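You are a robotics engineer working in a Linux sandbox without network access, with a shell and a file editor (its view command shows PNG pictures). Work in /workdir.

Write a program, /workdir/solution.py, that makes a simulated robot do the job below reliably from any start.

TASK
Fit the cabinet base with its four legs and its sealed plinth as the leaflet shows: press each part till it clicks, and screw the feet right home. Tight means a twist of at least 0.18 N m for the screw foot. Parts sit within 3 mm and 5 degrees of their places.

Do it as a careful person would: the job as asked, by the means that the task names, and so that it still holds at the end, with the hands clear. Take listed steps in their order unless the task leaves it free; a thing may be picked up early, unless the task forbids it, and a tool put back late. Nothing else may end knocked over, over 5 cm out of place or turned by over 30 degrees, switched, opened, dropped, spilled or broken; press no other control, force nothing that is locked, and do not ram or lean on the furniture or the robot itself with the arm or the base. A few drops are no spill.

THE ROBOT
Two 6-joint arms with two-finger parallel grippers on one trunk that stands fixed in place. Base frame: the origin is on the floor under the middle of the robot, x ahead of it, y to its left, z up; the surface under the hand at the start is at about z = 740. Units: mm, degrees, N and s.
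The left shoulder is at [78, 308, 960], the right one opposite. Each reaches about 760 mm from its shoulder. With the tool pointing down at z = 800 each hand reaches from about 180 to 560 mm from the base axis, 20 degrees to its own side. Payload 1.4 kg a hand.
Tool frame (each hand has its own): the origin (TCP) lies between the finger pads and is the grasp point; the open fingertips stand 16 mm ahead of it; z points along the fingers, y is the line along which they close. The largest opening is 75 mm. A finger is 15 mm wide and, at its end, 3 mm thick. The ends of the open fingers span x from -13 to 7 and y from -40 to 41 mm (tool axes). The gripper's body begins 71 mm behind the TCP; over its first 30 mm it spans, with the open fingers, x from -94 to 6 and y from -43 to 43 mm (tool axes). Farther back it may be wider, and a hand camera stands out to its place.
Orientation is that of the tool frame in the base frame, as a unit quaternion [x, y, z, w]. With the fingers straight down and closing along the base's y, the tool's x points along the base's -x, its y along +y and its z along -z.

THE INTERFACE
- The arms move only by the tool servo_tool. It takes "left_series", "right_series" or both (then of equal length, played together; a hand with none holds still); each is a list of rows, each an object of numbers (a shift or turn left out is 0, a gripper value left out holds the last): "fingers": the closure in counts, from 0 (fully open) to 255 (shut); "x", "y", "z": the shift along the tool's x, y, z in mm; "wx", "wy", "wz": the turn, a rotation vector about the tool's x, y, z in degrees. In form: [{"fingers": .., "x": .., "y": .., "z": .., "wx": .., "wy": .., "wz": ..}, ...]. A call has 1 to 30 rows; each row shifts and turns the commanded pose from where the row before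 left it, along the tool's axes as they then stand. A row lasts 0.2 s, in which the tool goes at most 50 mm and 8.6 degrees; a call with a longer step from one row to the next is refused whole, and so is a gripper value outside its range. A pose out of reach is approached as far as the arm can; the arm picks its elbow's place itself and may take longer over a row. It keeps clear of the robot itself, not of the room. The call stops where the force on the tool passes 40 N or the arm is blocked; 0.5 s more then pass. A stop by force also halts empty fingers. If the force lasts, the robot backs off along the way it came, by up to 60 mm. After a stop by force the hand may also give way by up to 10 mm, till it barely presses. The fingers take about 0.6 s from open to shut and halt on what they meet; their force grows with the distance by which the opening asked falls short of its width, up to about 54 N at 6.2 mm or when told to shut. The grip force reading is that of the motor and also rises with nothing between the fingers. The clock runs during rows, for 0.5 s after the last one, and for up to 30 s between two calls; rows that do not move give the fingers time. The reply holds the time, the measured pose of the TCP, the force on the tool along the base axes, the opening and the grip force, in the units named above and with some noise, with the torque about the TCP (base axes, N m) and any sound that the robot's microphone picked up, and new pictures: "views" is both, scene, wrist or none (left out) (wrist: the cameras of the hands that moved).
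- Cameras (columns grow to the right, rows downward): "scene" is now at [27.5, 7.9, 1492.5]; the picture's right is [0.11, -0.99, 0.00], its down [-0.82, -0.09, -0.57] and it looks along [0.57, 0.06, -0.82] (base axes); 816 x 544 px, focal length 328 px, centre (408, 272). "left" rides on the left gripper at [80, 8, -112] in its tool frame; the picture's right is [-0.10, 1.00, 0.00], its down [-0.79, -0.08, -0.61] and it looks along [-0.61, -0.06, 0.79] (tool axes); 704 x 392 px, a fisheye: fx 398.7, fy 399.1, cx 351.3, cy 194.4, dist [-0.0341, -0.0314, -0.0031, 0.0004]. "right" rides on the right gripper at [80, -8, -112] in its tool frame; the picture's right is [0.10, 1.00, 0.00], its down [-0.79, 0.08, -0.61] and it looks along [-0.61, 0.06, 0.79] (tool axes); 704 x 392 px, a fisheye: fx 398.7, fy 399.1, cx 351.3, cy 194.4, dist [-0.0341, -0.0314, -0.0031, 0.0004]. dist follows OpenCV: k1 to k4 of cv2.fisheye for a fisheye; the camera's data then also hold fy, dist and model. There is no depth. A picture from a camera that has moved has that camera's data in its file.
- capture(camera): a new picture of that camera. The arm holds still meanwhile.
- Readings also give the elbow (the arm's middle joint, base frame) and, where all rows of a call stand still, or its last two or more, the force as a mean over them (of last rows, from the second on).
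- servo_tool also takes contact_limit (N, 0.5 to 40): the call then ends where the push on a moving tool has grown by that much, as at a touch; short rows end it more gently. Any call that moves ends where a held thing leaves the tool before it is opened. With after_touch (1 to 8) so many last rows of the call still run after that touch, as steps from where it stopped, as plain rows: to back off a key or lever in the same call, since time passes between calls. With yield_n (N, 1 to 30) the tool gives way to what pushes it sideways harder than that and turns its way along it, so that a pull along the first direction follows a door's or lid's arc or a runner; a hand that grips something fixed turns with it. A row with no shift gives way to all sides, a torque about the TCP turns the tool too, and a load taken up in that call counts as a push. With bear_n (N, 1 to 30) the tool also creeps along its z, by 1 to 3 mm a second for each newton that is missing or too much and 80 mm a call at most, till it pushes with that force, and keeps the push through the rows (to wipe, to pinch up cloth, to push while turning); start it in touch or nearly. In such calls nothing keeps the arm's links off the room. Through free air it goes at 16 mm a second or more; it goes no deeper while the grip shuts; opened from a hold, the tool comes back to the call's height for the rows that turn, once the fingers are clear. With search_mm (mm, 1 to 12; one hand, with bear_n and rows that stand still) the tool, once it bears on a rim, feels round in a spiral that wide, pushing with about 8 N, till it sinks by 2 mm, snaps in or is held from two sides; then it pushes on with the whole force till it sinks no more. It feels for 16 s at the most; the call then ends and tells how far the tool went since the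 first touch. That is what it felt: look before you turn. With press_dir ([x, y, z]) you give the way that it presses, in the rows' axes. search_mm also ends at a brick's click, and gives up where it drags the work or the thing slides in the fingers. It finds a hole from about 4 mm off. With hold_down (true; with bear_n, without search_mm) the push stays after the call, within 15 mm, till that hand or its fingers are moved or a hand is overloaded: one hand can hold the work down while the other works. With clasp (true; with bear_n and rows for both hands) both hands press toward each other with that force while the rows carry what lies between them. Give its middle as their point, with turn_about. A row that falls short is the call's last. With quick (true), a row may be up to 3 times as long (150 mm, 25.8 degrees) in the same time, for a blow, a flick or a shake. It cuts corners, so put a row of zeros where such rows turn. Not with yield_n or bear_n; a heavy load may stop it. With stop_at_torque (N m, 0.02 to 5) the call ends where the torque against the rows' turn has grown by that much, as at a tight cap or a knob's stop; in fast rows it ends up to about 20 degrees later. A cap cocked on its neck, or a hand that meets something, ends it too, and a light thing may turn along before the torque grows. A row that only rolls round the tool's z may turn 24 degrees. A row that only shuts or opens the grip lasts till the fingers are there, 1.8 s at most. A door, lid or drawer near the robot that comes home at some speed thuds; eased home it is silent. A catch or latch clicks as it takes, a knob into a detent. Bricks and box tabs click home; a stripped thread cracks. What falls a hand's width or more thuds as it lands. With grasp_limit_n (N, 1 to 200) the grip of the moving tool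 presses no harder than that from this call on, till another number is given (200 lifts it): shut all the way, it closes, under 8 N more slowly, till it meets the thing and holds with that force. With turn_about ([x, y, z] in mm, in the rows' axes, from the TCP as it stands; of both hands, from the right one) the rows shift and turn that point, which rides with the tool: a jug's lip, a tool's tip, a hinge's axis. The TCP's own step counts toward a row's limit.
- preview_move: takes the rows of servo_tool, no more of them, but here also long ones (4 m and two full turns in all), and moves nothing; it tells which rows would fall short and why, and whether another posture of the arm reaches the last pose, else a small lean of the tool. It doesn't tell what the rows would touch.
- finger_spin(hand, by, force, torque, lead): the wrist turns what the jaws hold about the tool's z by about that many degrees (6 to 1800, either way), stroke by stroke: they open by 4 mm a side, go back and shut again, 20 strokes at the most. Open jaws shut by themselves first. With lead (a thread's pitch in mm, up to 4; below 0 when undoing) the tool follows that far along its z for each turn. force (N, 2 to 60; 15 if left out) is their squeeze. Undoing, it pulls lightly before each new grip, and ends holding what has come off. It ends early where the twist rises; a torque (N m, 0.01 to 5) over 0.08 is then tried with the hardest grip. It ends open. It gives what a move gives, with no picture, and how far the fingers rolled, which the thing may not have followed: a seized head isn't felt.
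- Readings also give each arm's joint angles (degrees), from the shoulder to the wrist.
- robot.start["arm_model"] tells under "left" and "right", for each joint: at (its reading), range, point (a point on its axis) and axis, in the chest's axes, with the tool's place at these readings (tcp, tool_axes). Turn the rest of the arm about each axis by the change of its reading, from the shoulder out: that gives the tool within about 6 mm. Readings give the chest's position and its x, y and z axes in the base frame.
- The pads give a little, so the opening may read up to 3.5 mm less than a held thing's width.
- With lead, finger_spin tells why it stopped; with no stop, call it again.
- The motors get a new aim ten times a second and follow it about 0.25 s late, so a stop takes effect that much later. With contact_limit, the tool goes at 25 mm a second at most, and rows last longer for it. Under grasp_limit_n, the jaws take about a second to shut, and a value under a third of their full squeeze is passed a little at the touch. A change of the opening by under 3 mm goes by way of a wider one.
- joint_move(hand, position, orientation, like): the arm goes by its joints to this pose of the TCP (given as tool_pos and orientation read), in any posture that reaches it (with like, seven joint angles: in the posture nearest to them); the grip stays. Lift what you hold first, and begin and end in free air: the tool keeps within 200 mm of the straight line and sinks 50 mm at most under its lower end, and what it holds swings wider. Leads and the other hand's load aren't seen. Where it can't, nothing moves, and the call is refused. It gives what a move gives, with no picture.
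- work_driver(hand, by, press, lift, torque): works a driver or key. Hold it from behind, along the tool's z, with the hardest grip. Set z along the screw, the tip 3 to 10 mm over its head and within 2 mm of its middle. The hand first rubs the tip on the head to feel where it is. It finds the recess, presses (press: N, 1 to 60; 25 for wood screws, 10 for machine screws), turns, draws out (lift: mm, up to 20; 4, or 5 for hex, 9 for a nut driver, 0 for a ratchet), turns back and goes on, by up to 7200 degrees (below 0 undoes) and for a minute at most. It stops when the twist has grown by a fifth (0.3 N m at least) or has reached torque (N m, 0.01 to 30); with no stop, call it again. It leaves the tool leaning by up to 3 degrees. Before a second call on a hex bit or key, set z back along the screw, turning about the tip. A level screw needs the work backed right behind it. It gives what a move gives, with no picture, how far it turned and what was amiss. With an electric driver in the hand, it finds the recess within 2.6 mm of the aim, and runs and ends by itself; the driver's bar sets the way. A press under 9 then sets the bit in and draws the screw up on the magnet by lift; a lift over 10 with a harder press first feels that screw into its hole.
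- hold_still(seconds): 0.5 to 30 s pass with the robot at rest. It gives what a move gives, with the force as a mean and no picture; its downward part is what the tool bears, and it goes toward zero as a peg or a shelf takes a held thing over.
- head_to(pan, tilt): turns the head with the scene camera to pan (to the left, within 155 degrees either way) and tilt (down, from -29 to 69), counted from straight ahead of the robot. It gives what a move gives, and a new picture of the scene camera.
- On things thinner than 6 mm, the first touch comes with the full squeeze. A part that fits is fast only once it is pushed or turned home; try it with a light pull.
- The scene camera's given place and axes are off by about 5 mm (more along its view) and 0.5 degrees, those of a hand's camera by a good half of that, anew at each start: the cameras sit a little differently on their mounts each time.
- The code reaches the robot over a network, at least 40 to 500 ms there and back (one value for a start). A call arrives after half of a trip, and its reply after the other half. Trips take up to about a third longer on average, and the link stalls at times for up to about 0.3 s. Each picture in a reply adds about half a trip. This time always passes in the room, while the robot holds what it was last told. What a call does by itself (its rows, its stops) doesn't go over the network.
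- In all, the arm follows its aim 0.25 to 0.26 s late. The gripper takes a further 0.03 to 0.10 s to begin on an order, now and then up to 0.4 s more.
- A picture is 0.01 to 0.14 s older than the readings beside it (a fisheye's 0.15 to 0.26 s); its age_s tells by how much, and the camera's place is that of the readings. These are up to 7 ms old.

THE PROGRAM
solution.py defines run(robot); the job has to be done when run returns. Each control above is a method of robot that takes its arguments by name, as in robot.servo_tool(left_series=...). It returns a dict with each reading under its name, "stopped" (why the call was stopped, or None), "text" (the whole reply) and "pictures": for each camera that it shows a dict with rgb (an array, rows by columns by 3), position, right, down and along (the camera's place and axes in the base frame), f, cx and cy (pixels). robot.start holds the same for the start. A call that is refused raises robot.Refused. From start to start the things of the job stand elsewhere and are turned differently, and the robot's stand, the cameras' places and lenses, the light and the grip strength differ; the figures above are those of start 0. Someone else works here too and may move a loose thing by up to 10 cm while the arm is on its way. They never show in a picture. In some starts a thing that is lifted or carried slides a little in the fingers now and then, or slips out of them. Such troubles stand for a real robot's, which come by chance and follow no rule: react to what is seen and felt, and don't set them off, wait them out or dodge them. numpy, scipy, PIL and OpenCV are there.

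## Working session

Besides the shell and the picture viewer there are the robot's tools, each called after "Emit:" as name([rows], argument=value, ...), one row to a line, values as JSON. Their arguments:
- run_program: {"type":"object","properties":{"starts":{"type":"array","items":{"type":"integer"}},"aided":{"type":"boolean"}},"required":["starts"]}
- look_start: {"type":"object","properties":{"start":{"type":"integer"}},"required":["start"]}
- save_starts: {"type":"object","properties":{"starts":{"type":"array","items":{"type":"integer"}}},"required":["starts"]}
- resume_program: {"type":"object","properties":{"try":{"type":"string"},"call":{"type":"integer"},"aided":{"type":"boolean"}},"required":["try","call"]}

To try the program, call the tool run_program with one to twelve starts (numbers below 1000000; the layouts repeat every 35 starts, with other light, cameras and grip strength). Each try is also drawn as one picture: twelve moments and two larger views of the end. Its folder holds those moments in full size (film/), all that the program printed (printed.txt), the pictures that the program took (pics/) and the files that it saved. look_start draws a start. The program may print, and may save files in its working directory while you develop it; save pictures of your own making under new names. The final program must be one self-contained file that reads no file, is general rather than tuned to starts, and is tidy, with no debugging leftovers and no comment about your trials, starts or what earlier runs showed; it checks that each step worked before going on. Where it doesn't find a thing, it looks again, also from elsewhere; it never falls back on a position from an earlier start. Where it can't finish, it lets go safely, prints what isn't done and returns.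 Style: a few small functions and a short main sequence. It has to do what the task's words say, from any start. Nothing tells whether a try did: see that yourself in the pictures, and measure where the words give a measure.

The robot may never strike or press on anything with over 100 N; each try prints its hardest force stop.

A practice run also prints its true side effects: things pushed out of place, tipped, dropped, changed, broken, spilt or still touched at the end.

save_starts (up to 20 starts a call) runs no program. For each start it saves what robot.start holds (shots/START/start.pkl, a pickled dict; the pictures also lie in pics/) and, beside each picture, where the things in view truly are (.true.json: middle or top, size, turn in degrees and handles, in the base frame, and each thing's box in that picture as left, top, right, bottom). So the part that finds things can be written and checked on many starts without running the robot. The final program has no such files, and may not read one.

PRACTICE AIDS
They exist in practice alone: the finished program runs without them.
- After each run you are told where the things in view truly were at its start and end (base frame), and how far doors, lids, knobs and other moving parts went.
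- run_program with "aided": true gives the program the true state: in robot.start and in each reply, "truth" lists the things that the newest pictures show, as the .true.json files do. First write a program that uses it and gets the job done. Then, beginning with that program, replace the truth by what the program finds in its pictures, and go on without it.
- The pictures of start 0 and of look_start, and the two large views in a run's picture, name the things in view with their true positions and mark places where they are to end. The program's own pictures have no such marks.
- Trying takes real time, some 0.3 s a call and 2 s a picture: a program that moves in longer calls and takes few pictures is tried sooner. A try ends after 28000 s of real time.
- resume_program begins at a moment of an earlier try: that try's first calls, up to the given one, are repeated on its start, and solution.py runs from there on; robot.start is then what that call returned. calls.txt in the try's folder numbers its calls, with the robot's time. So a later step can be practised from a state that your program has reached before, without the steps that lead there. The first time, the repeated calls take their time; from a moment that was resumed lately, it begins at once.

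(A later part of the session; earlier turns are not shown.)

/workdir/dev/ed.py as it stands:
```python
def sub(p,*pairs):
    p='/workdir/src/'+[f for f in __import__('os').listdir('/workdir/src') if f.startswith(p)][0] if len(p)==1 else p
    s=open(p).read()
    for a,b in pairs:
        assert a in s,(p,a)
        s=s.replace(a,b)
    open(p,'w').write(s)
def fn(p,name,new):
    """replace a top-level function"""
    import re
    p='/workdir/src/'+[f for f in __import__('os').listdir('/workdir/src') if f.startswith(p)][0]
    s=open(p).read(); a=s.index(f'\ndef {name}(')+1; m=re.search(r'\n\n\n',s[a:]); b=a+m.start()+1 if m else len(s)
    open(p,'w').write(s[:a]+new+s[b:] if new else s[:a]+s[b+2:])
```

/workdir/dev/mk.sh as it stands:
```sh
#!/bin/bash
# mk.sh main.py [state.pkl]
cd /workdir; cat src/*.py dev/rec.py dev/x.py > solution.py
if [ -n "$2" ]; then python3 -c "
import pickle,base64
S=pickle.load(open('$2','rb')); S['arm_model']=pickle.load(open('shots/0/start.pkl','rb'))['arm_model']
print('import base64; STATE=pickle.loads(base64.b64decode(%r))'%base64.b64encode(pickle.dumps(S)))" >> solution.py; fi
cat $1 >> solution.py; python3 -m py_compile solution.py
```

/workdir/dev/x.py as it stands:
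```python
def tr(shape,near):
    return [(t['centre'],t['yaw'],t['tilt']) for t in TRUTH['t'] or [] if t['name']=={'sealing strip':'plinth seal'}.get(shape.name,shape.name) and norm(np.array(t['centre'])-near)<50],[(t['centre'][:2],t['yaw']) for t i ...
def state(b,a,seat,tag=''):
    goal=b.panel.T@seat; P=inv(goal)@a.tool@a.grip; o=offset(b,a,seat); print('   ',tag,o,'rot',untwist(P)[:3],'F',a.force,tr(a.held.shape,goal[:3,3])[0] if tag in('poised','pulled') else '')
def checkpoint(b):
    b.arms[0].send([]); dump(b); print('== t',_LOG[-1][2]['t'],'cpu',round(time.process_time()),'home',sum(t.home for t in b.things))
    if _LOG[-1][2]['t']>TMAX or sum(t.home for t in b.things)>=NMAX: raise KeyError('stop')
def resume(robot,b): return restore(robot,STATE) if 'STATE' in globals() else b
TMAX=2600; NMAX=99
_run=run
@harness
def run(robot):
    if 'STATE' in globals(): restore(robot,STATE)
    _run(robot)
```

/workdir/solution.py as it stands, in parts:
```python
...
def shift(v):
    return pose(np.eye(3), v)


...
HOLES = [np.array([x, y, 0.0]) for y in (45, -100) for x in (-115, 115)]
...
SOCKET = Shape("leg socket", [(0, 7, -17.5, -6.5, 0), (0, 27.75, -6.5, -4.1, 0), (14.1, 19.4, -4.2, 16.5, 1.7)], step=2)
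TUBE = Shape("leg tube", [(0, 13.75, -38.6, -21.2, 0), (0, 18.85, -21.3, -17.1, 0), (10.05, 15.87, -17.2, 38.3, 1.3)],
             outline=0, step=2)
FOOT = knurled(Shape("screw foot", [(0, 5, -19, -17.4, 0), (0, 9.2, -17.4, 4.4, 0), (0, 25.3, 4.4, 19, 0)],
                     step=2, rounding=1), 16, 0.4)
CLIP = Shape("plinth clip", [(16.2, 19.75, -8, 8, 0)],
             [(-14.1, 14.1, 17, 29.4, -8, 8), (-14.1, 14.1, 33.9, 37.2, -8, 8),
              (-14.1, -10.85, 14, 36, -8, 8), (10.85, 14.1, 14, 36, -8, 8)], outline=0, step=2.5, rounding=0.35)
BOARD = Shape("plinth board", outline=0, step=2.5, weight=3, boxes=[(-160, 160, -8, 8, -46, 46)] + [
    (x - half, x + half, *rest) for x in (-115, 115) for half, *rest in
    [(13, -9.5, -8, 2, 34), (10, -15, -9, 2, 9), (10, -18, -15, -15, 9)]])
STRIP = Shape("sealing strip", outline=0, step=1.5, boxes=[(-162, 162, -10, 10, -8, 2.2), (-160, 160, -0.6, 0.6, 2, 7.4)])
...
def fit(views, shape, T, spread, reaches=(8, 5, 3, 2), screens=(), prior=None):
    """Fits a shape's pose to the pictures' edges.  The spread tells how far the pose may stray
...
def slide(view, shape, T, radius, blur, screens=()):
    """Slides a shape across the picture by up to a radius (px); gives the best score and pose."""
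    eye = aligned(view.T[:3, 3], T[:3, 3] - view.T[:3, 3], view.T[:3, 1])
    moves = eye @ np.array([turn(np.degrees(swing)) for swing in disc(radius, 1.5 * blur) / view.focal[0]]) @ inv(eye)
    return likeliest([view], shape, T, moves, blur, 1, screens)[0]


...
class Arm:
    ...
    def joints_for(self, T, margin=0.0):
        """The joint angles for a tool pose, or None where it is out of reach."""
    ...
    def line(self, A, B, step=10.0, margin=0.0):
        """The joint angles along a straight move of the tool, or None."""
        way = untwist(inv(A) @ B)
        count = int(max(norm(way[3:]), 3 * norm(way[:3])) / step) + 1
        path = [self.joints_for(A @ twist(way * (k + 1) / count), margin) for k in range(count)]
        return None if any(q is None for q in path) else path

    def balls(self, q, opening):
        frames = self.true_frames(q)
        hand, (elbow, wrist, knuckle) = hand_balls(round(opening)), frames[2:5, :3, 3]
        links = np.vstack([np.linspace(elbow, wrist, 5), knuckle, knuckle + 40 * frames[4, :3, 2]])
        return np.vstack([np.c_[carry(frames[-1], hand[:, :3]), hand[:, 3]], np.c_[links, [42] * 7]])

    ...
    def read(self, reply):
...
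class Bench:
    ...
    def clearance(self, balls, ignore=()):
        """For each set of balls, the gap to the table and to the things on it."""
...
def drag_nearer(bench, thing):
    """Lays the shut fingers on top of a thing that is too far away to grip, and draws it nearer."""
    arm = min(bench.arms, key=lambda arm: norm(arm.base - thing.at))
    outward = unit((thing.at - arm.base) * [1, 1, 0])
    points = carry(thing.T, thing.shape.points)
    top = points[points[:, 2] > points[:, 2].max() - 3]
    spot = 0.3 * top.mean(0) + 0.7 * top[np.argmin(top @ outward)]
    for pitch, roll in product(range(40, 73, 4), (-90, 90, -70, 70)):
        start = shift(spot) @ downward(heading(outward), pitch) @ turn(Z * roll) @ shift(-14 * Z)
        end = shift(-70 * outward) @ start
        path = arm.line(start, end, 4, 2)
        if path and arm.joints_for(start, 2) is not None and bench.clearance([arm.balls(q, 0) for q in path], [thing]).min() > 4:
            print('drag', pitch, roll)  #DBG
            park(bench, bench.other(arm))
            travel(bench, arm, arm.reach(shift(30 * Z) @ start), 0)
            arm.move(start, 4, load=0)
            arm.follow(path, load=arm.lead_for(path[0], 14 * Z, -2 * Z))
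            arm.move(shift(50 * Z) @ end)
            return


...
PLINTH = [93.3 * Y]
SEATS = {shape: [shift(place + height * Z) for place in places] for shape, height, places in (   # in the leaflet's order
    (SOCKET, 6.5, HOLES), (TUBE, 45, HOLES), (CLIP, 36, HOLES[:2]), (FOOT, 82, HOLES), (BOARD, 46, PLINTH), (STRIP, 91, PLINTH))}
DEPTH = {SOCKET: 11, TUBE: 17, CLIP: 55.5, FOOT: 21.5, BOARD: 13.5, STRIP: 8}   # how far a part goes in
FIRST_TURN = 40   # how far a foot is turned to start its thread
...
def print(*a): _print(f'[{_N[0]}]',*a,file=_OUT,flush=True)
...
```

```bash
cd /workdir; cat src/j_screw.py src/k_plinth.py src/l_main.py; cat dev/m0.py; wc dev/rec.py dev/x.py
```

```text
# ---------------------------------------------------------------- screwing a foot home

LEAD = 5.0      # mm a turn
THREAD = 1400   # how far a started foot turns until it is home
TIGHT = 0.42    # N m as read, which leaves the 0.18 asked for a wide margin for the joints' friction


def spin(arm, T, grip, angle, step, lead=0.0):
    """As much as can be reached of the path that turns a grip clockwise about a pose's axis."""
    path = []
    for turned in np.linspace(0, angle, int(abs(angle) / step) + 2)[1:]:
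        q = arm.joints_for(T @ twist([0, 0, -turned, 0, 0, -turned * lead / 360]) @ grip, 1)
        if q is None:
            break
        path.append(q)
    return path


def resists_pull(bench, arm):
    """Tries the held foot with a light pull."""
    start, foot, clicks = arm.tool, arm.tool @ arm.grip, arm.clicks
    arm.relax()
    for lift in range(3, 12, 2):
        arm.follow(arm.line(arm.tool, shift(lift * Z) @ start, 2) or [], load=0)
        state(bench, arm, arm.held.seat, 'pulled')  #DBG
        if arm.clicks < clicks:   # the pull has drawn the tube out of its socket's catch
            if not press_home(bench, arm, inv(bench.panel.T) @ foot, arm.clicks):
                tube = min(bench.all(TUBE), key=lambda tube: apart(tube.T, foot))
                tube.home, tube.clicks = False, 0
            return True
        if arm.tool[2, 3] > start[2, 3] + 2.2:
            return False
        if arm.force[2] < -4.5:
            break
    return True


def thread_takes(bench, arm):
    """Gives the held foot a first turn; tells whether its thread has taken."""
    foot = shift(-1 * Z) @ arm.tool @ arm.grip
    arm.follow(spin(arm, foot, inv(arm.grip), FIRST_TURN, 6, LEAD), load=arm.lead_for(arm.q, PINCH, -3 * Z))
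    state(bench, arm, arm.held.seat, 'turned')  #DBG
    return resists_pull(bench, arm)


def longest_stroke(bench, foot):
    """The arm and the grip (in the seat's frame) that can turn a foot furthest, and how far."""
    strokes, home = [], bench.panel.T @ foot.seat
    for arm, grip in product(bench.arms, grips_at(13 * Z, 51, range(-15, 61, 15))):
        tools = [turn(-Z * angle) @ grip.T for angle in range(0, 360, 10)]
        free = [awkwardness(bench, arm, home @ tool, 70, [foot], 40) < 70 for tool in tools]
        strokes += [(arm, tool, 10 * (2 * free + [False])[k:].index(False) - 10 - grip.cost) for k, tool in enumerate(tools)]
    arm, tool, angle = max(strokes, key=lambda stroke: stroke[2] + CHANCE.uniform(0, 12))
    if angle < 20:
        raise Setback("there is no room to turn a foot")
    return arm, tool, angle


def wind(arm, path, free):
    """Turns the gripped foot along a path of single degrees, briskly while it is known to run free
    and then feeling its way; gives the angle turned and whether the foot bears the twist."""
    turned, step, stiff = 0, max(free, 2), 0
    while turned < len(path) - 1:
        goal = min(turned + step, len(path) - 1)
        stopped = arm.follow(path[goal:turned:-8][::-1], load=arm.lead_for(path[goal], PINCH, -3 * Z), stop_at_torque=0.6)
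        if stopped:
            turned, step, stiff = int(np.argmin(norm(np.array(path) - arm.q, axis=1))), 2, stiff + 27
            if "torque" not in stopped:
                break
        else:
            turned, stiff = goal, stiff + min(step, 6) * (arm.torque[2] > 0.25)
            step = int(np.clip(35 * (TIGHT - arm.torque[2]), 1, min(step + 2, 12)))
        print('    wind', turned, arm.torque[2], stiff, (arm.aim - arm.q)[5].round(1), arm.force)  #DBG
        if stiff > 32 or stiff and arm.torque[2] > TIGHT:
            return turned, True
    return turned, False


def screw_home(bench, foot):
    """Screws a started foot in, stroke by stroke, until it is down and tight; one that turns
    on and on has missed its thread and is started anew."""
    arm, tool, stroke = longest_stroke(bench, foot)
    print('stroke', arm.side, stroke, tilt(tool))  #DBG
    park(bench, bench.other(arm))
    travel(bench, arm, arm.reach(above(bench.panel.T @ foot.seat @ tool, 40)), 70)
    while not foot.home:
        look_at_work(bench, arm)
        foot.T = shift(max(THREAD - foot.turned, 0) * LEAD / 360 * Z) @ bench.panel.T @ foot.seat
        arm.settle(foot.T @ tool)
        arm.set_fingers(0)
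        print('  foot', foot.turned, arm.width, tr(FOOT, foot.at))  #DBG
        if abs(arm.width - 50) > 5:
            raise bench.lose(foot)
        if foot.turned > THREAD + 500:
            arm.held, arm.grip, arm.span, foot.turned = foot, inv(tool), arm.width, 0
            withdraw(arm, 35)
            return insert(bench, arm, foot.seat)
        turned, tight = wind(arm, [arm.q] + spin(arm, foot.T, tool, stroke, 1, LEAD), THREAD - 60 - foot.turned)
        foot.turned += turned
        arm.relax()
        arm.set_fingers(70)
        if tight and foot.turned < THREAD - 150:
            raise Setback("a foot is stiff before it is home")
        if not tight and turned < 5:
            raise Setback("a foot cannot be turned this way")
        if not tight:
            arm.follow(spin(arm, foot.T @ twist([0, 0, -turned, 0, 0, -turned * LEAD / 360]), tool, -turned, 8))
        foot.home = tight
    withdraw(arm)


# ---------------------------------------------------------------- the board and its strip

# The way of the strip's lower corner as it is hooked on: how far it lies past the board's end,
# beside the board and above its top; then how far the strip slopes and rolls towards that corner.
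HOOKING = [(10, 8, 6, 5, 6), (10, 8, -7, 5, 6), (10, -18, -7, 5, 8), (10, -3, -10, 2, 0)]


def overhang(bench, arm, place):
    """How far the held long part lies from a place on the panel: lengthwise and crosswise."""
    return (inv(bench.panel.T) @ arm.tool @ arm.grip - place)[:2, 3]


def ease_to(bench, arm, place, axis):
    """Slides the held part to a place, with as little force along one of the panel's axes as that takes."""
    start, clicks = overhang(bench, arm, place), arm.clicks
    goal, way = arm.reach(shift(-bench.panel.T[:3, :2] @ start) @ arm.tool), -np.sign(start[axis])
    for force in np.arange(0, 6, 0.4):
        arm.follow([goal], load=arm.lead_for(goal, arm.grip[:3, 3], force * way * bench.panel.T[:3, axis] - 2 * Z))
        state(bench, arm, place, f'ease {axis} {force:.1f}')  #DBG
        if overhang(bench, arm, place)[axis] * way > -0.4 or arm.clicks > clicks:
            return


def centre(bench, arm, seat):
    """Brings the board, by itself or by its strip, to the middle of the play that the clips leave it;
    by the strip it is also set upright."""
    for _ in range(5):
        arm.relax()
        check_grip(bench, arm, look_at_work(bench, arm))
        state(bench, arm, seat, 'centre')  #DBG
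        along, across = abs(overhang(bench, arm, seat))
        if across > 2.4 and arm.clicks > 0:
            ease_to(bench, arm, seat, 1)
            push(bench, arm, seat, 8)
        elif along > 0.9:
            ease_to(bench, arm, seat, 0)
        else:
            return


def hooking(bench, arm, seat, end, side):
    """The tool's poses for hooking the held strip on by one of its corners, if there is room for them."""
    corner, other = np.array([160 * end, 0, STRIP.bottom]), bench.other(arm)
    poses = [bench.panel.T @ seat @ shift(corner + (along * end, across * side, DEPTH[STRIP] + up))
             @ turn(Y * slope * end) @ turn(-X * roll * side) @ shift(-corner) @ inv(arm.grip)
             for along, across, up, slope, roll in HOOKING]
    for q in map(arm.joints_for, poses):
        if q is None or gap_between(arm.balls(q, arm.width), other.balls(other.q, other.width)) < 8:
            return []
    return poses


def hook_on(bench, arm, seat):
    """Lowers a corner of the held strip beside the board and draws it against the board's face and then
    against its end, so that the board itself lines the strip up; presses until it clicks."""
    near = 1 if inv(arm.grip)[0, 3] > 0 else -1
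    for end, side in [(near, 1), (-near, 1), (near, 1), (near, -1), (-near, -1)] * 2:
        poses = hooking(bench, arm, seat, end, side)
        print('  hook', end, side, bool(poses), inv(arm.grip)[:3, 3])  #DBG
        if not poses:
            continue
        arm.hop(poses[0])
        for T in poses[1:]:
            arm.move(T, 2, load=0)
            state(bench, arm, seat, 'hooking')  #DBG
        for past in (0.5, 2, 3.5, 5, 7):
            place = seat @ shift(-past * end * X)
            ease_to(bench, arm, place, 0)
            push(bench, arm, place, 8 + past)
            if arm.clicks > 0:
                return
        arm.relax()
        arm.move(shift(20 * Z) @ arm.tool, 4)
        check_grip(bench, arm, look_at_work(bench, arm))
    raise Setback("the sealing strip does not snap on")


# ---------------------------------------------------------------- the job

PATIENCE = 20   # how many setbacks are put up with


def set_up(bench):
    """Finds the panel, calibrates on it and notes what the hands have to keep off."""
    bench.things, bench.scene_error = bench.all(STAND), np.eye(4)
    for arm in bench.arms:
        park(bench, arm)
    scene = bench.scene()
    seen = find_panel(scene)
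    if seen is None:
        bench.robot.head_to(pan=CHANCE.uniform(-15, 15), tilt=CHANCE.uniform(50, 65))
        raise Setback("the base panel is not to be seen")
    bench.panel = Thing(PANEL, seen, np.eye(4))
    bench.things.append(bench.panel)
    calibrate(bench, scene)
    scene = overview(bench)
    seen = find_panel(scene)
    if seen is None or apart(seen, bench.panel.T) > 8:
        raise Setback("the base panel has been moved")
    find_furnishings(bench, scene)


def choose(bench, shape):
    """Shares the loose parts of a kind out among their seats; gives the next part and its seat, each
    with the ways to hold the part there.  Tall parts go to the least handy seats first."""
    things = [thing for thing in bench.all(shape) if thing.seat is None]
    seats = [seat for seat in SEATS[shape] if not any(thing.seat is seat for thing in bench.all(shape))]
    if not things:
        raise Setback(f"no {shape.name} is to be seen")
    now = [ways_to_hold(bench, thing, thing.T) for thing in things]
    astray = [thing for thing in things if (abs(carry(inv(bench.panel.T), thing.at)) < 140).all()]
    then = [ways_into(bench, (astray + things)[0], seat) for seat in seats]
    costs = np.array([[min(cheapest(first, second)[0], 300) for second in then] for first in now])
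    order = min(permutations(range(len(seats)), len(things)), key=lambda order: costs[range(len(things)), order].sum())
    pairs = [(things[i] not in astray, len(then[k]) * (-1 if shape is SOCKET else 1), i, k)
             for i, k in enumerate(order) if then[k]]
    print('choose', shape.name, costs.round().tolist(), [len(w) for w in now], [len(w) for w in then], order)  #DBG
    if not pairs:
        raise Setback(f"the place for a {shape.name} cannot be reached")
    *_, i, k = min(pairs)
    return things[i], now[i], seats[k], then[k]


def slide_panel(bench, arm):
    """Slides the panel by the held socket, if some of its seats are too far from the robot or too near it."""
    holes, plinth = (carry(bench.panel.T, places)[:, 0] for places in (HOLES, PLINTH))
    wanted = max(235 - holes.min(), 0) + min(515 - plinth.max(), 545 - holes.max(), 0)
    rim, way, step = carry(bench.panel.T, PANEL.points * [1, 1, 0] - 5 * Z), 0, 5 * np.sign(wanted)
    fitted = [thing for thing in bench.things if thing.seat is not None]

    def gap(way):
        return bench.clearance(np.c_[rim + way * X, 0 * rim[:, 0]], fitted)

    while abs(way) < abs(wanted) and gap(way + step) > min(6, gap(0) - 2) and awkwardness(
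            bench, arm, shift((way + step) * X) @ arm.tool, 60, [bench.panel], 50) < 100:
        way += step
    if abs(way) > 20:
        arm.relax()
        before = arm.tool
        arm.move(shift(way * X) @ before, 5, load=0)
        bench.move_panel(level(arm.tool @ inv(before) @ bench.panel.T, TABLE + 18))
        print('drawn', wanted, way, untwist(bench.panel.T), arm.force, arm.torque)  #DBG


def finish(bench, arm, place):
    """Presses the held part home and lets go of it; a leg's part has to click, any other is looked at."""
    thing = arm.held
    if press_home(bench, arm, place, 0) and thing.shape is SOCKET:
        slide_panel(bench, arm)
    if not thing.shape.rings:
        centre(bench, arm, place)
    let_go(arm)
    if not (thing.clicks > 0 if thing.shape in LEGS else looks_home(bench, arm, thing)):
        raise Setback(f"a {thing.shape.name} is not quite home")
    thing.T, thing.home = bench.panel.T @ thing.seat, True


def insert(bench, arm, seat):
    """Puts the held part into a seat; a foot is only started in its thread."""
    thing, place = arm.held, hover(bench, arm, seat)
    thing.seat = seat
    (hook_on if thing.shape is STRIP else enter)(bench, arm, place)
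    return let_go(arm) if thing.shape is FOOT else finish(bench, arm, place)


def put_in(bench, shape):
    """Picks a loose part up so that it can go into its seat, and puts it in."""
    for _ in range(6):
        thing, now, seat, then = choose(bench, shape)
        hold = cheapest(now, then)[1]
        if hold:
            break
        regrip(bench, thing, now, then)
    else:
        raise Setback(f"no grip was found for a {shape.name}")
    (arm, grip), thing.T = hold, now[hold][1]
    print('plan', shape.name, arm.side, seat[:2, 3], 'pitch', round(180 - tilt(grip.T)), grip.T[:3, 3], grip.width)  #DBG
    pick_up(bench, arm, thing, grip)
    thing.tried += (hold,)
    insert(bench, arm, seat)


def put_right(bench, thing):
    """Presses a part again that is not home yet; a loose part of the plinth is lifted and put in anew."""
    ways = ways_into(bench, thing, thing.seat, rise=50)
    if not ways:
        raise Setback(f"the {thing.shape.name} cannot be reached")
    (arm, grip), (_, same) = min(ways.items(), key=lambda way: way[1][0])
    symmetry, thing.tried = inv(bench.panel.T @ thing.seat) @ same, ((arm, grip),)
    approach(bench, arm, shift((thing.at - same[:3, 3]) * Z) @ same @ grip.T)
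    post_watcher(bench, arm, thing, same @ grip.T)
    thing.home = looks_home(bench, arm, thing) and thing.shape not in LEGS
    if thing.home:
        return
    thing.T = pose(same[:3, :3], thing.at) if thing.shape in LEGS else thing.T @ symmetry
    take_hold(bench, arm, thing, grip)
    if thing.shape in LEGS or thing.clicks > 0:
        return finish(bench, arm, thing.seat @ symmetry)
    arm.move(above(arm.tool, DEPTH[thing.shape] + 25 - offset(bench, arm, thing.seat @ symmetry)[2]), 5)
    insert(bench, arm, thing.seat)


def fit_next(bench, shape):
    """Takes the next step with the parts of a kind."""
    thing = next((thing for thing in bench.all(shape) if thing.seat is not None and not thing.home), None)
    if thing is None:
        put_in(bench, shape)
    elif shape is FOOT:
        screw_home(bench, thing)
    else:
        put_right(bench, thing)


def holds_loose(bench, arm):
    """Whether a hand still holds its part, and that part is not fast in its seat."""
    if arm.held is None or abs(arm.width - arm.span) > 5:
        return False
    return arm.held.seat is None or not (resists_pull(bench, arm) if arm.held.shape is FOOT else arm.clicks > 0)


def free_hands(bench):
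    """Puts down what the hands still hold, and parks them."""
    for arm in sorted(bench.arms, key=lambda arm: arm.held is not None):
        thing = arm.held
        arm.send([])
        if holds_loose(bench, arm):
            arm.relax()
            withdraw(arm, 50 + 25 * (thing.shape is CLIP))
            put_aside(bench, arm)
        elif thing or arm.tool[2, 3] < TABLE + 140:
            let_go(arm)
            if thing and thing.seat is None:
                bench.lose(thing)
        park(bench, arm)


def unfinished(bench):
    return [shape for shape, seats in SEATS.items() if sum(thing.home for thing in bench.all(shape)) < len(seats)]


def work(bench):
    """Goes on with the job from where it stands."""
    if not bench.all(TRAY):
        set_up(bench)
    free_hands(bench)
    while unfinished(bench):
        shape = unfinished(bench)[0]
        take_stock(bench, shape)
        checkpoint(bench)  #DBG
        fit_next(bench, shape)
        for thing in bench.all(*unfinished(bench)[:1]):   # a long part is looked for anew when its turn comes
            if thing.shape is not shape and not thing.shape.rings and thing.seat is None:
                bench.things.remove(thing)


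def run(robot):
    bench = Bench(robot)
    bench = resume(robot, bench)  #DBG
    for _ in range(PATIENCE):
        try:
            work(bench)
            break
        except (Setback, robot.Refused, ValueError) as setback:
            print("Setback:", setback)
            print(traceback.format_exc().count('File'), [f.name for f in traceback.extract_tb(setback.__traceback__)])  #DBG
    for _ in range(3):
        with suppress(Setback, robot.Refused):
            free_hands(bench)
            break
    left = ", ".join(shape.name for shape in unfinished(bench))
    print(f"Not done: {left}" if left else "The legs and the plinth are fitted.")
TMAX=2800; PATIENCE=8
  60  263 3907 dev/rec.py
  14   80  948 dev/x.py
  74  343 4855 total
```

```bash
cd /workdir; cat > dev/fin.sh <<'E'
#!/bin/bash
cd /workdir; cat src/*.py | grep -v '#DBG *$' > solution.py; python3 -m py_compile solution.py && python3 -m pyflakes solution.py; grep -nE 'DBG|show\(|state\(|checkpoint|resume|traceback|truth|pickle|open\(' solution.py; wc solution.py; awk 'length>125' solution.py | wc -l
E
chmod +x dev/fin.sh; dev/mk.sh dev/m0.py; cd dev; timeout 400 python dry.py 3 8 2>&1 | tail -20; cd ..; dev/fin.sh; cat dev/rec.py dev/x.py
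```

```text
Setback: the right arm was x
9 ['run', 'work', 'fit_next', 'put_in', 'insert', 'enter', 'poise', 'hop', 'follow']
Setback: the right arm was x
7 ['run', 'work', 'free_hands', 'put_aside', 'set_down', 'hop', 'follow']
regrip 45 468 left 90 56 [310.  540.  764.3] 113
regrip 5 225 left 70 38 [290.   550.   758.77] 27
stroke right 182.5 165.00000000000003
stroke right 242.5 165.00000000000003
stroke left 150.0 180.0
stroke left 230.0 180.0
watch 55 [-35.75 -18.88  42.53  26.42   7.67 -93.75] 1000000 [-102.82 -219.17  199.65]
40.0 [ 0.01  0.01  0.01  0.06 -0.03  0.01] [0. 0. 0. 0. 0. 0.] [ 0.26  0.7   0.55 -0.42 -0.32  0.27]
Setback: the left arm was x
9 ['run', 'work', 'fit_next', 'put_in', 'pick_up', 'take', 'take_hold', 'move', 'follow']
watch 88 [ 14.58 -21.21  44.42  24.38  28.21 -84.55] 452353 [259.89 -58.64 133.41]
watch 88 [ 24.72 -12.75  34.65  31.73  -3.73 -29.97] 443261 [ 236.86 -149.9   135.3 ]
The legs and the plinth are fitted.
579 calls 1413.8000000000002 s
  2154  14028 104409 solution.py
4
# ---- development harness
import pickle, sys, time, traceback
np.set_printoptions(precision=1,suppress=True,linewidth=200)
_LOG=[]; _VIEWS=[]; _OUT=open('log.txt','w'); _print=print
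def print(*a): _print(f'[{_N[0]}]',*a,file=_OUT,flush=True)
_N=[0]; TRUTH={}
class Rec:
    def __init__(s,r): s._r=r; s.start=r.start; s.Refused=r.Refused; TRUTH['t']=r.start.get('truth')
    def __getattr__(s,n):
        def f(**k):
            r=getattr(s._r,n)(**k); _N[0]+=1
            if r.get('truth'): TRUTH['t']=r['truth']
            _LOG.append((n,k,{a:b for a,b in r.items() if a!='pictures'}))
            ex=[l for l in r['text'].split('\n') if not l.startswith(('t:','left_','right_','chest','head','taken','stops so far','left joints','right joints'))]
            if ex or r['stopped']: print('   >>',ex,r['stopped'])
            return r
        return f
_look=Arm.look
def _l(s,*a,**k):
    v=_look(s,*a,**k); _VIEWS.append(dict(n=_N[0],side=s.side,T=v.T,q=v.q,tool=v.tool,w=s.width,truth=TRUTH['t'])); v.n=_N[0]; return v
Arm.look=_l
def show(name,view,items,size=420,gamma=.6,pad=1.3,screens=()):
    px=[view.project(seen_edges(view,s,T,screens if k else ())[:,:3]) for k,(s,T) in enumerate(items)]
    a=np.vstack([p for p,(s,T) in zip(px,items) if s is not PANEL or len(items)==1])
    if not len(a): a=np.array([[0,0],[700,390.]])
    c=(a.min(0)+a.max(0))/2; r=max(10,(a.max(0)-a.min(0)).max()/2*pad); k=size/2/r*(-1 if view.lens is not None else 1)
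    M=np.array([[k,0,size/2-k*c[0]],[0,k,size/2-k*c[1]]])
    im=(view.rgb[...,::-1]/255)**gamma*255; im[view.free<.5,0]+=25
    im=np.ascontiguousarray(np.clip(cv2.warpAffine(np.float32(im),M,(size,size),flags=cv2.INTER_CUBIC),0,255).astype(np.uint8))
    for p,col in zip(px,[(0,0,255),(0,255,0),(255,255,0),(0,255,255)]*9):
        for u in p@M[:,:2].T+M[:,2]: cv2.circle(im,tuple(int(x*8) for x in u),7,col,-1,cv2.LINE_AA,3)
    cv2.imwrite(f'd{_N[0]:04d}_{name}.jpg',im)
def dump(bench,name='state'):
    pickle.dump(dict(n=_N[0],things=[(t.shape.name,t.T,(t.seat,t.home)) for t in bench.things],scene_error=bench.scene_error,extra=dict(table=bench.table,bare=bench.bare),
        arms=[{**{k:getattr(a,k) for k in('errors','mount','aim','lean','play','grip')},'held':bench.things.index(a.held) if a.held in bench.things else None} for a in bench.arms]),open(f'{name}{_N[0]:04d}.pkl','wb'))
def restore(robot,S):
    from numpy import array
    robot.start.setdefault('arm_model',S['arm_model']); robot.start['pictures']={h:dict(rgb=np.zeros((9,9,3)),f=1,cx=0,cy=0,position=[0,0,0],along=[0,0,1.],down=[0,1.,0]) for h in('left','right')}
    b=Bench(robot); sh={s.name:s for s in globals().values() if isinstance(s,Shape)}
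    b.things=[mkthing(sh[n],T,f) for n,T,f in S['things']]; b.panel=[t for t in b.things if t.shape is PANEL][0]; b.scene_error=S['scene_error']; b.__dict__.update(S.get('extra',{}))
    for a,d in zip(b.arms,S['arms']):
        a.__dict__.update(d); a.held=None if d['held'] is None else b.things[d['held']]
    _N[0]=S['n']; return b
def harness(main):
    def run(robot):
        t0=time.time(); c0=time.process_time()
        try: main(Rec(robot))
        except Exception: print(traceback.format_exc()); _print('EXC',traceback.format_exc()[-300:])
        print('real',time.time()-t0,'cpu',time.process_time()-c0,'pics',len(_VIEWS))
        pickle.dump((_LOG,_VIEWS),open('log.pkl','wb'))
    return run
def true_things(truth):
    sh={s.name:s for s in (SOCKET,TUBE,FOOT,CLIP,BOARD)}; out=[]
    for t in truth:
        if t['name'] in sh:
            T=shift(t['centre'])@turn(Z*t['yaw'])@shift({'plinth clip':-8.5*Y,'plinth board':5*Y}.get(t['name'],0*Y)); out.append(Thing(sh[t['name']],T))
    return out
def mkthing(s,T,f):
    if not isinstance(f,tuple): f=(np.eye(4) if s is PANEL else None,False)
    return Thing(s,T,f[0] if f[0] is None or s is PANEL else min(SEATS[s],key=lambda x:apart(x,f[0])),f[1])
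def tr(shape,near):
    return [(t['centre'],t['yaw'],t['tilt']) for t in TRUTH['t'] or [] if t['name']=={'sealing strip':'plinth seal'}.get(shape.name,shape.name) and norm(np.array(t['centre'])-near)<50],[(t['centre'][:2],t['yaw']) for t in TRUTH['t'] or [] if 'panel' in t['name']]
def state(b,a,seat,tag=''):
    goal=b.panel.T@seat; P=inv(goal)@a.tool@a.grip; o=offset(b,a,seat); print('   ',tag,o,'rot',untwist(P)[:3],'F',a.force,tr(a.held.shape,goal[:3,3])[0] if tag in('poised','pulled') else '')
def checkpoint(b):
    b.arms[0].send([]); dump(b); print('== t',_LOG[-1][2]['t'],'cpu',round(time.process_time()),'home',sum(t.home for t in b.things))
    if _LOG[-1][2]['t']>TMAX or sum(t.home for t in b.things)>=NMAX: raise KeyError('stop')
def resume(robot,b): return restore(robot,STATE) if 'STATE' in globals() else b
TMAX=2600; NMAX=99
_run=run
@harness
def run(robot):
    if 'STATE' in globals(): restore(robot,STATE)
    _run(robot)
python3.13: No module named pyflakes
```

```bash
cd /workdir; cat > dev/flk.py <<'E'
import ast, builtins, symtable, sys, re
src=open('/workdir/solution.py').read()
top=symtable.symtable(src,'s','exec')
G={s.get_name() for s in top.get_symbols() if s.is_assigned() or s.is_imported() or s.is_namespace()}
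def walk(t):
    for s in t.get_symbols():
        n=s.get_name()
        if s.is_global() and s.is_referenced() and n not in G and not hasattr(builtins,n): print('undefined',n,'in',t.get_name())
    for c in t.get_children(): walk(c)
walk(top)
tree=ast.parse(src)
for n in sorted(G):
    if len(re.findall(r'\b'+re.escape(n)+r'\b',src))<2: print('unused global',n)
for f in ast.walk(tree):
    if isinstance(f,ast.FunctionDef):
        st={x.id for x in ast.walk(f) if isinstance(x,ast.Name) and isinstance(x.ctx,ast.Store)}|{a.arg for a in f.args.args}
        ld={x.id for x in ast.walk(f) if isinstance(x,ast.Name) and isinstance(x.ctx,ast.Load)}
        for n in st-ld-{'_','self'}: print('unused local',n,'in',f.name)
        if len(re.findall(r'\b'+f.name+r'\b',src))<2: print('unused fn',f.name)
E
sed -i 's/python3 -m pyflakes solution.py/python3 dev\/flk.py/' dev/fin.sh; dev/fin.sh; awk 'length>125' solution.py
```

```text
  2154  14028 104409 solution.py
4
        fits = [fit([view], shape, start, (lean, lean, 8, 6, 6, 6), reaches, screens, T) for view, start in zip(views, starts)]
            supports = [fit([view], shape, slide(view, shape, T, 7, 1.5, screens)[1], (1, 1, 1, 2, 2, 2), (4, 2), screens).support
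        if path and arm.joints_for(start, 2) is not None and bench.clearance([arm.balls(q, 0) for q in path], [thing]).min() > 4:
    (SOCKET, 6.5, HOLES), (TUBE, 45, HOLES), (CLIP, 36, HOLES[:2]), (FOOT, 82, HOLES), (BOARD, 46, PLINTH), (STRIP, 91, PLINTH))}
```

```bash
cd /workdir/dev; python - <<'E'
from ed import *
sub('g',("        fits = [fit([view], shape, start, (lean, lean, 8, 6, 6, 6), reaches, screens, T) for view, start in zip(views, starts)]",
"        fits = [fit([view], shape, start, (lean, lean, 8, 6, 6, 6), reaches, screens, T)\n                for view, start in zip(views, starts)]"),
("""            supports = [fit([view], shape, slide(view, shape, T, 7, 1.5, screens)[1], (1, 1, 1, 2, 2, 2), (4, 2), screens).support
                        for view in views]""",
"""            starts = {view: slide(view, shape, T, 7, 1.5, screens)[1] for view in views}
            supports = [fit([view], shape, starts[view], (1, 1, 1, 2, 2, 2), (4, 2), screens).support for view in views]"""))
sub('h',("""        path = arm.line(start, end, 4, 2)
        if path and arm.joints_for(start, 2) is not None and bench.clearance([arm.balls(q, 0) for q in path], [thing]).min() > 4:""",
"""        path = arm.joints_for(start, 2) is not None and arm.line(start, end, 4, 2)
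        if path and bench.clearance([arm.balls(q, 0) for q in path], [thing]).min() > 4:"""))
sub('i',("""SEATS = {shape: [shift(place + height * Z) for place in places] for shape, height, places in (   # in the leaflet's order
    (SOCKET, 6.5, HOLES), (TUBE, 45, HOLES), (CLIP, 36, HOLES[:2]), (FOOT, 82, HOLES), (BOARD, 46, PLINTH), (STRIP, 91, PLINTH))}""",
"""SEATS = {shape: [shift(place + height * Z) for place in places] for shape, height, places in (   # in the leaflet's order
    (SOCKET, 6.5, HOLES), (TUBE, 45, HOLES), (CLIP, 36, HOLES[:2]), (FOOT, 82, HOLES),
    (BOARD, 46, PLINTH), (STRIP, 91, PLINTH))}"""))
E
cd ..; dev/fin.sh; cp solution.py /tmp/final_a.py
```

```text
  2156  14036 104465 solution.py
0
```

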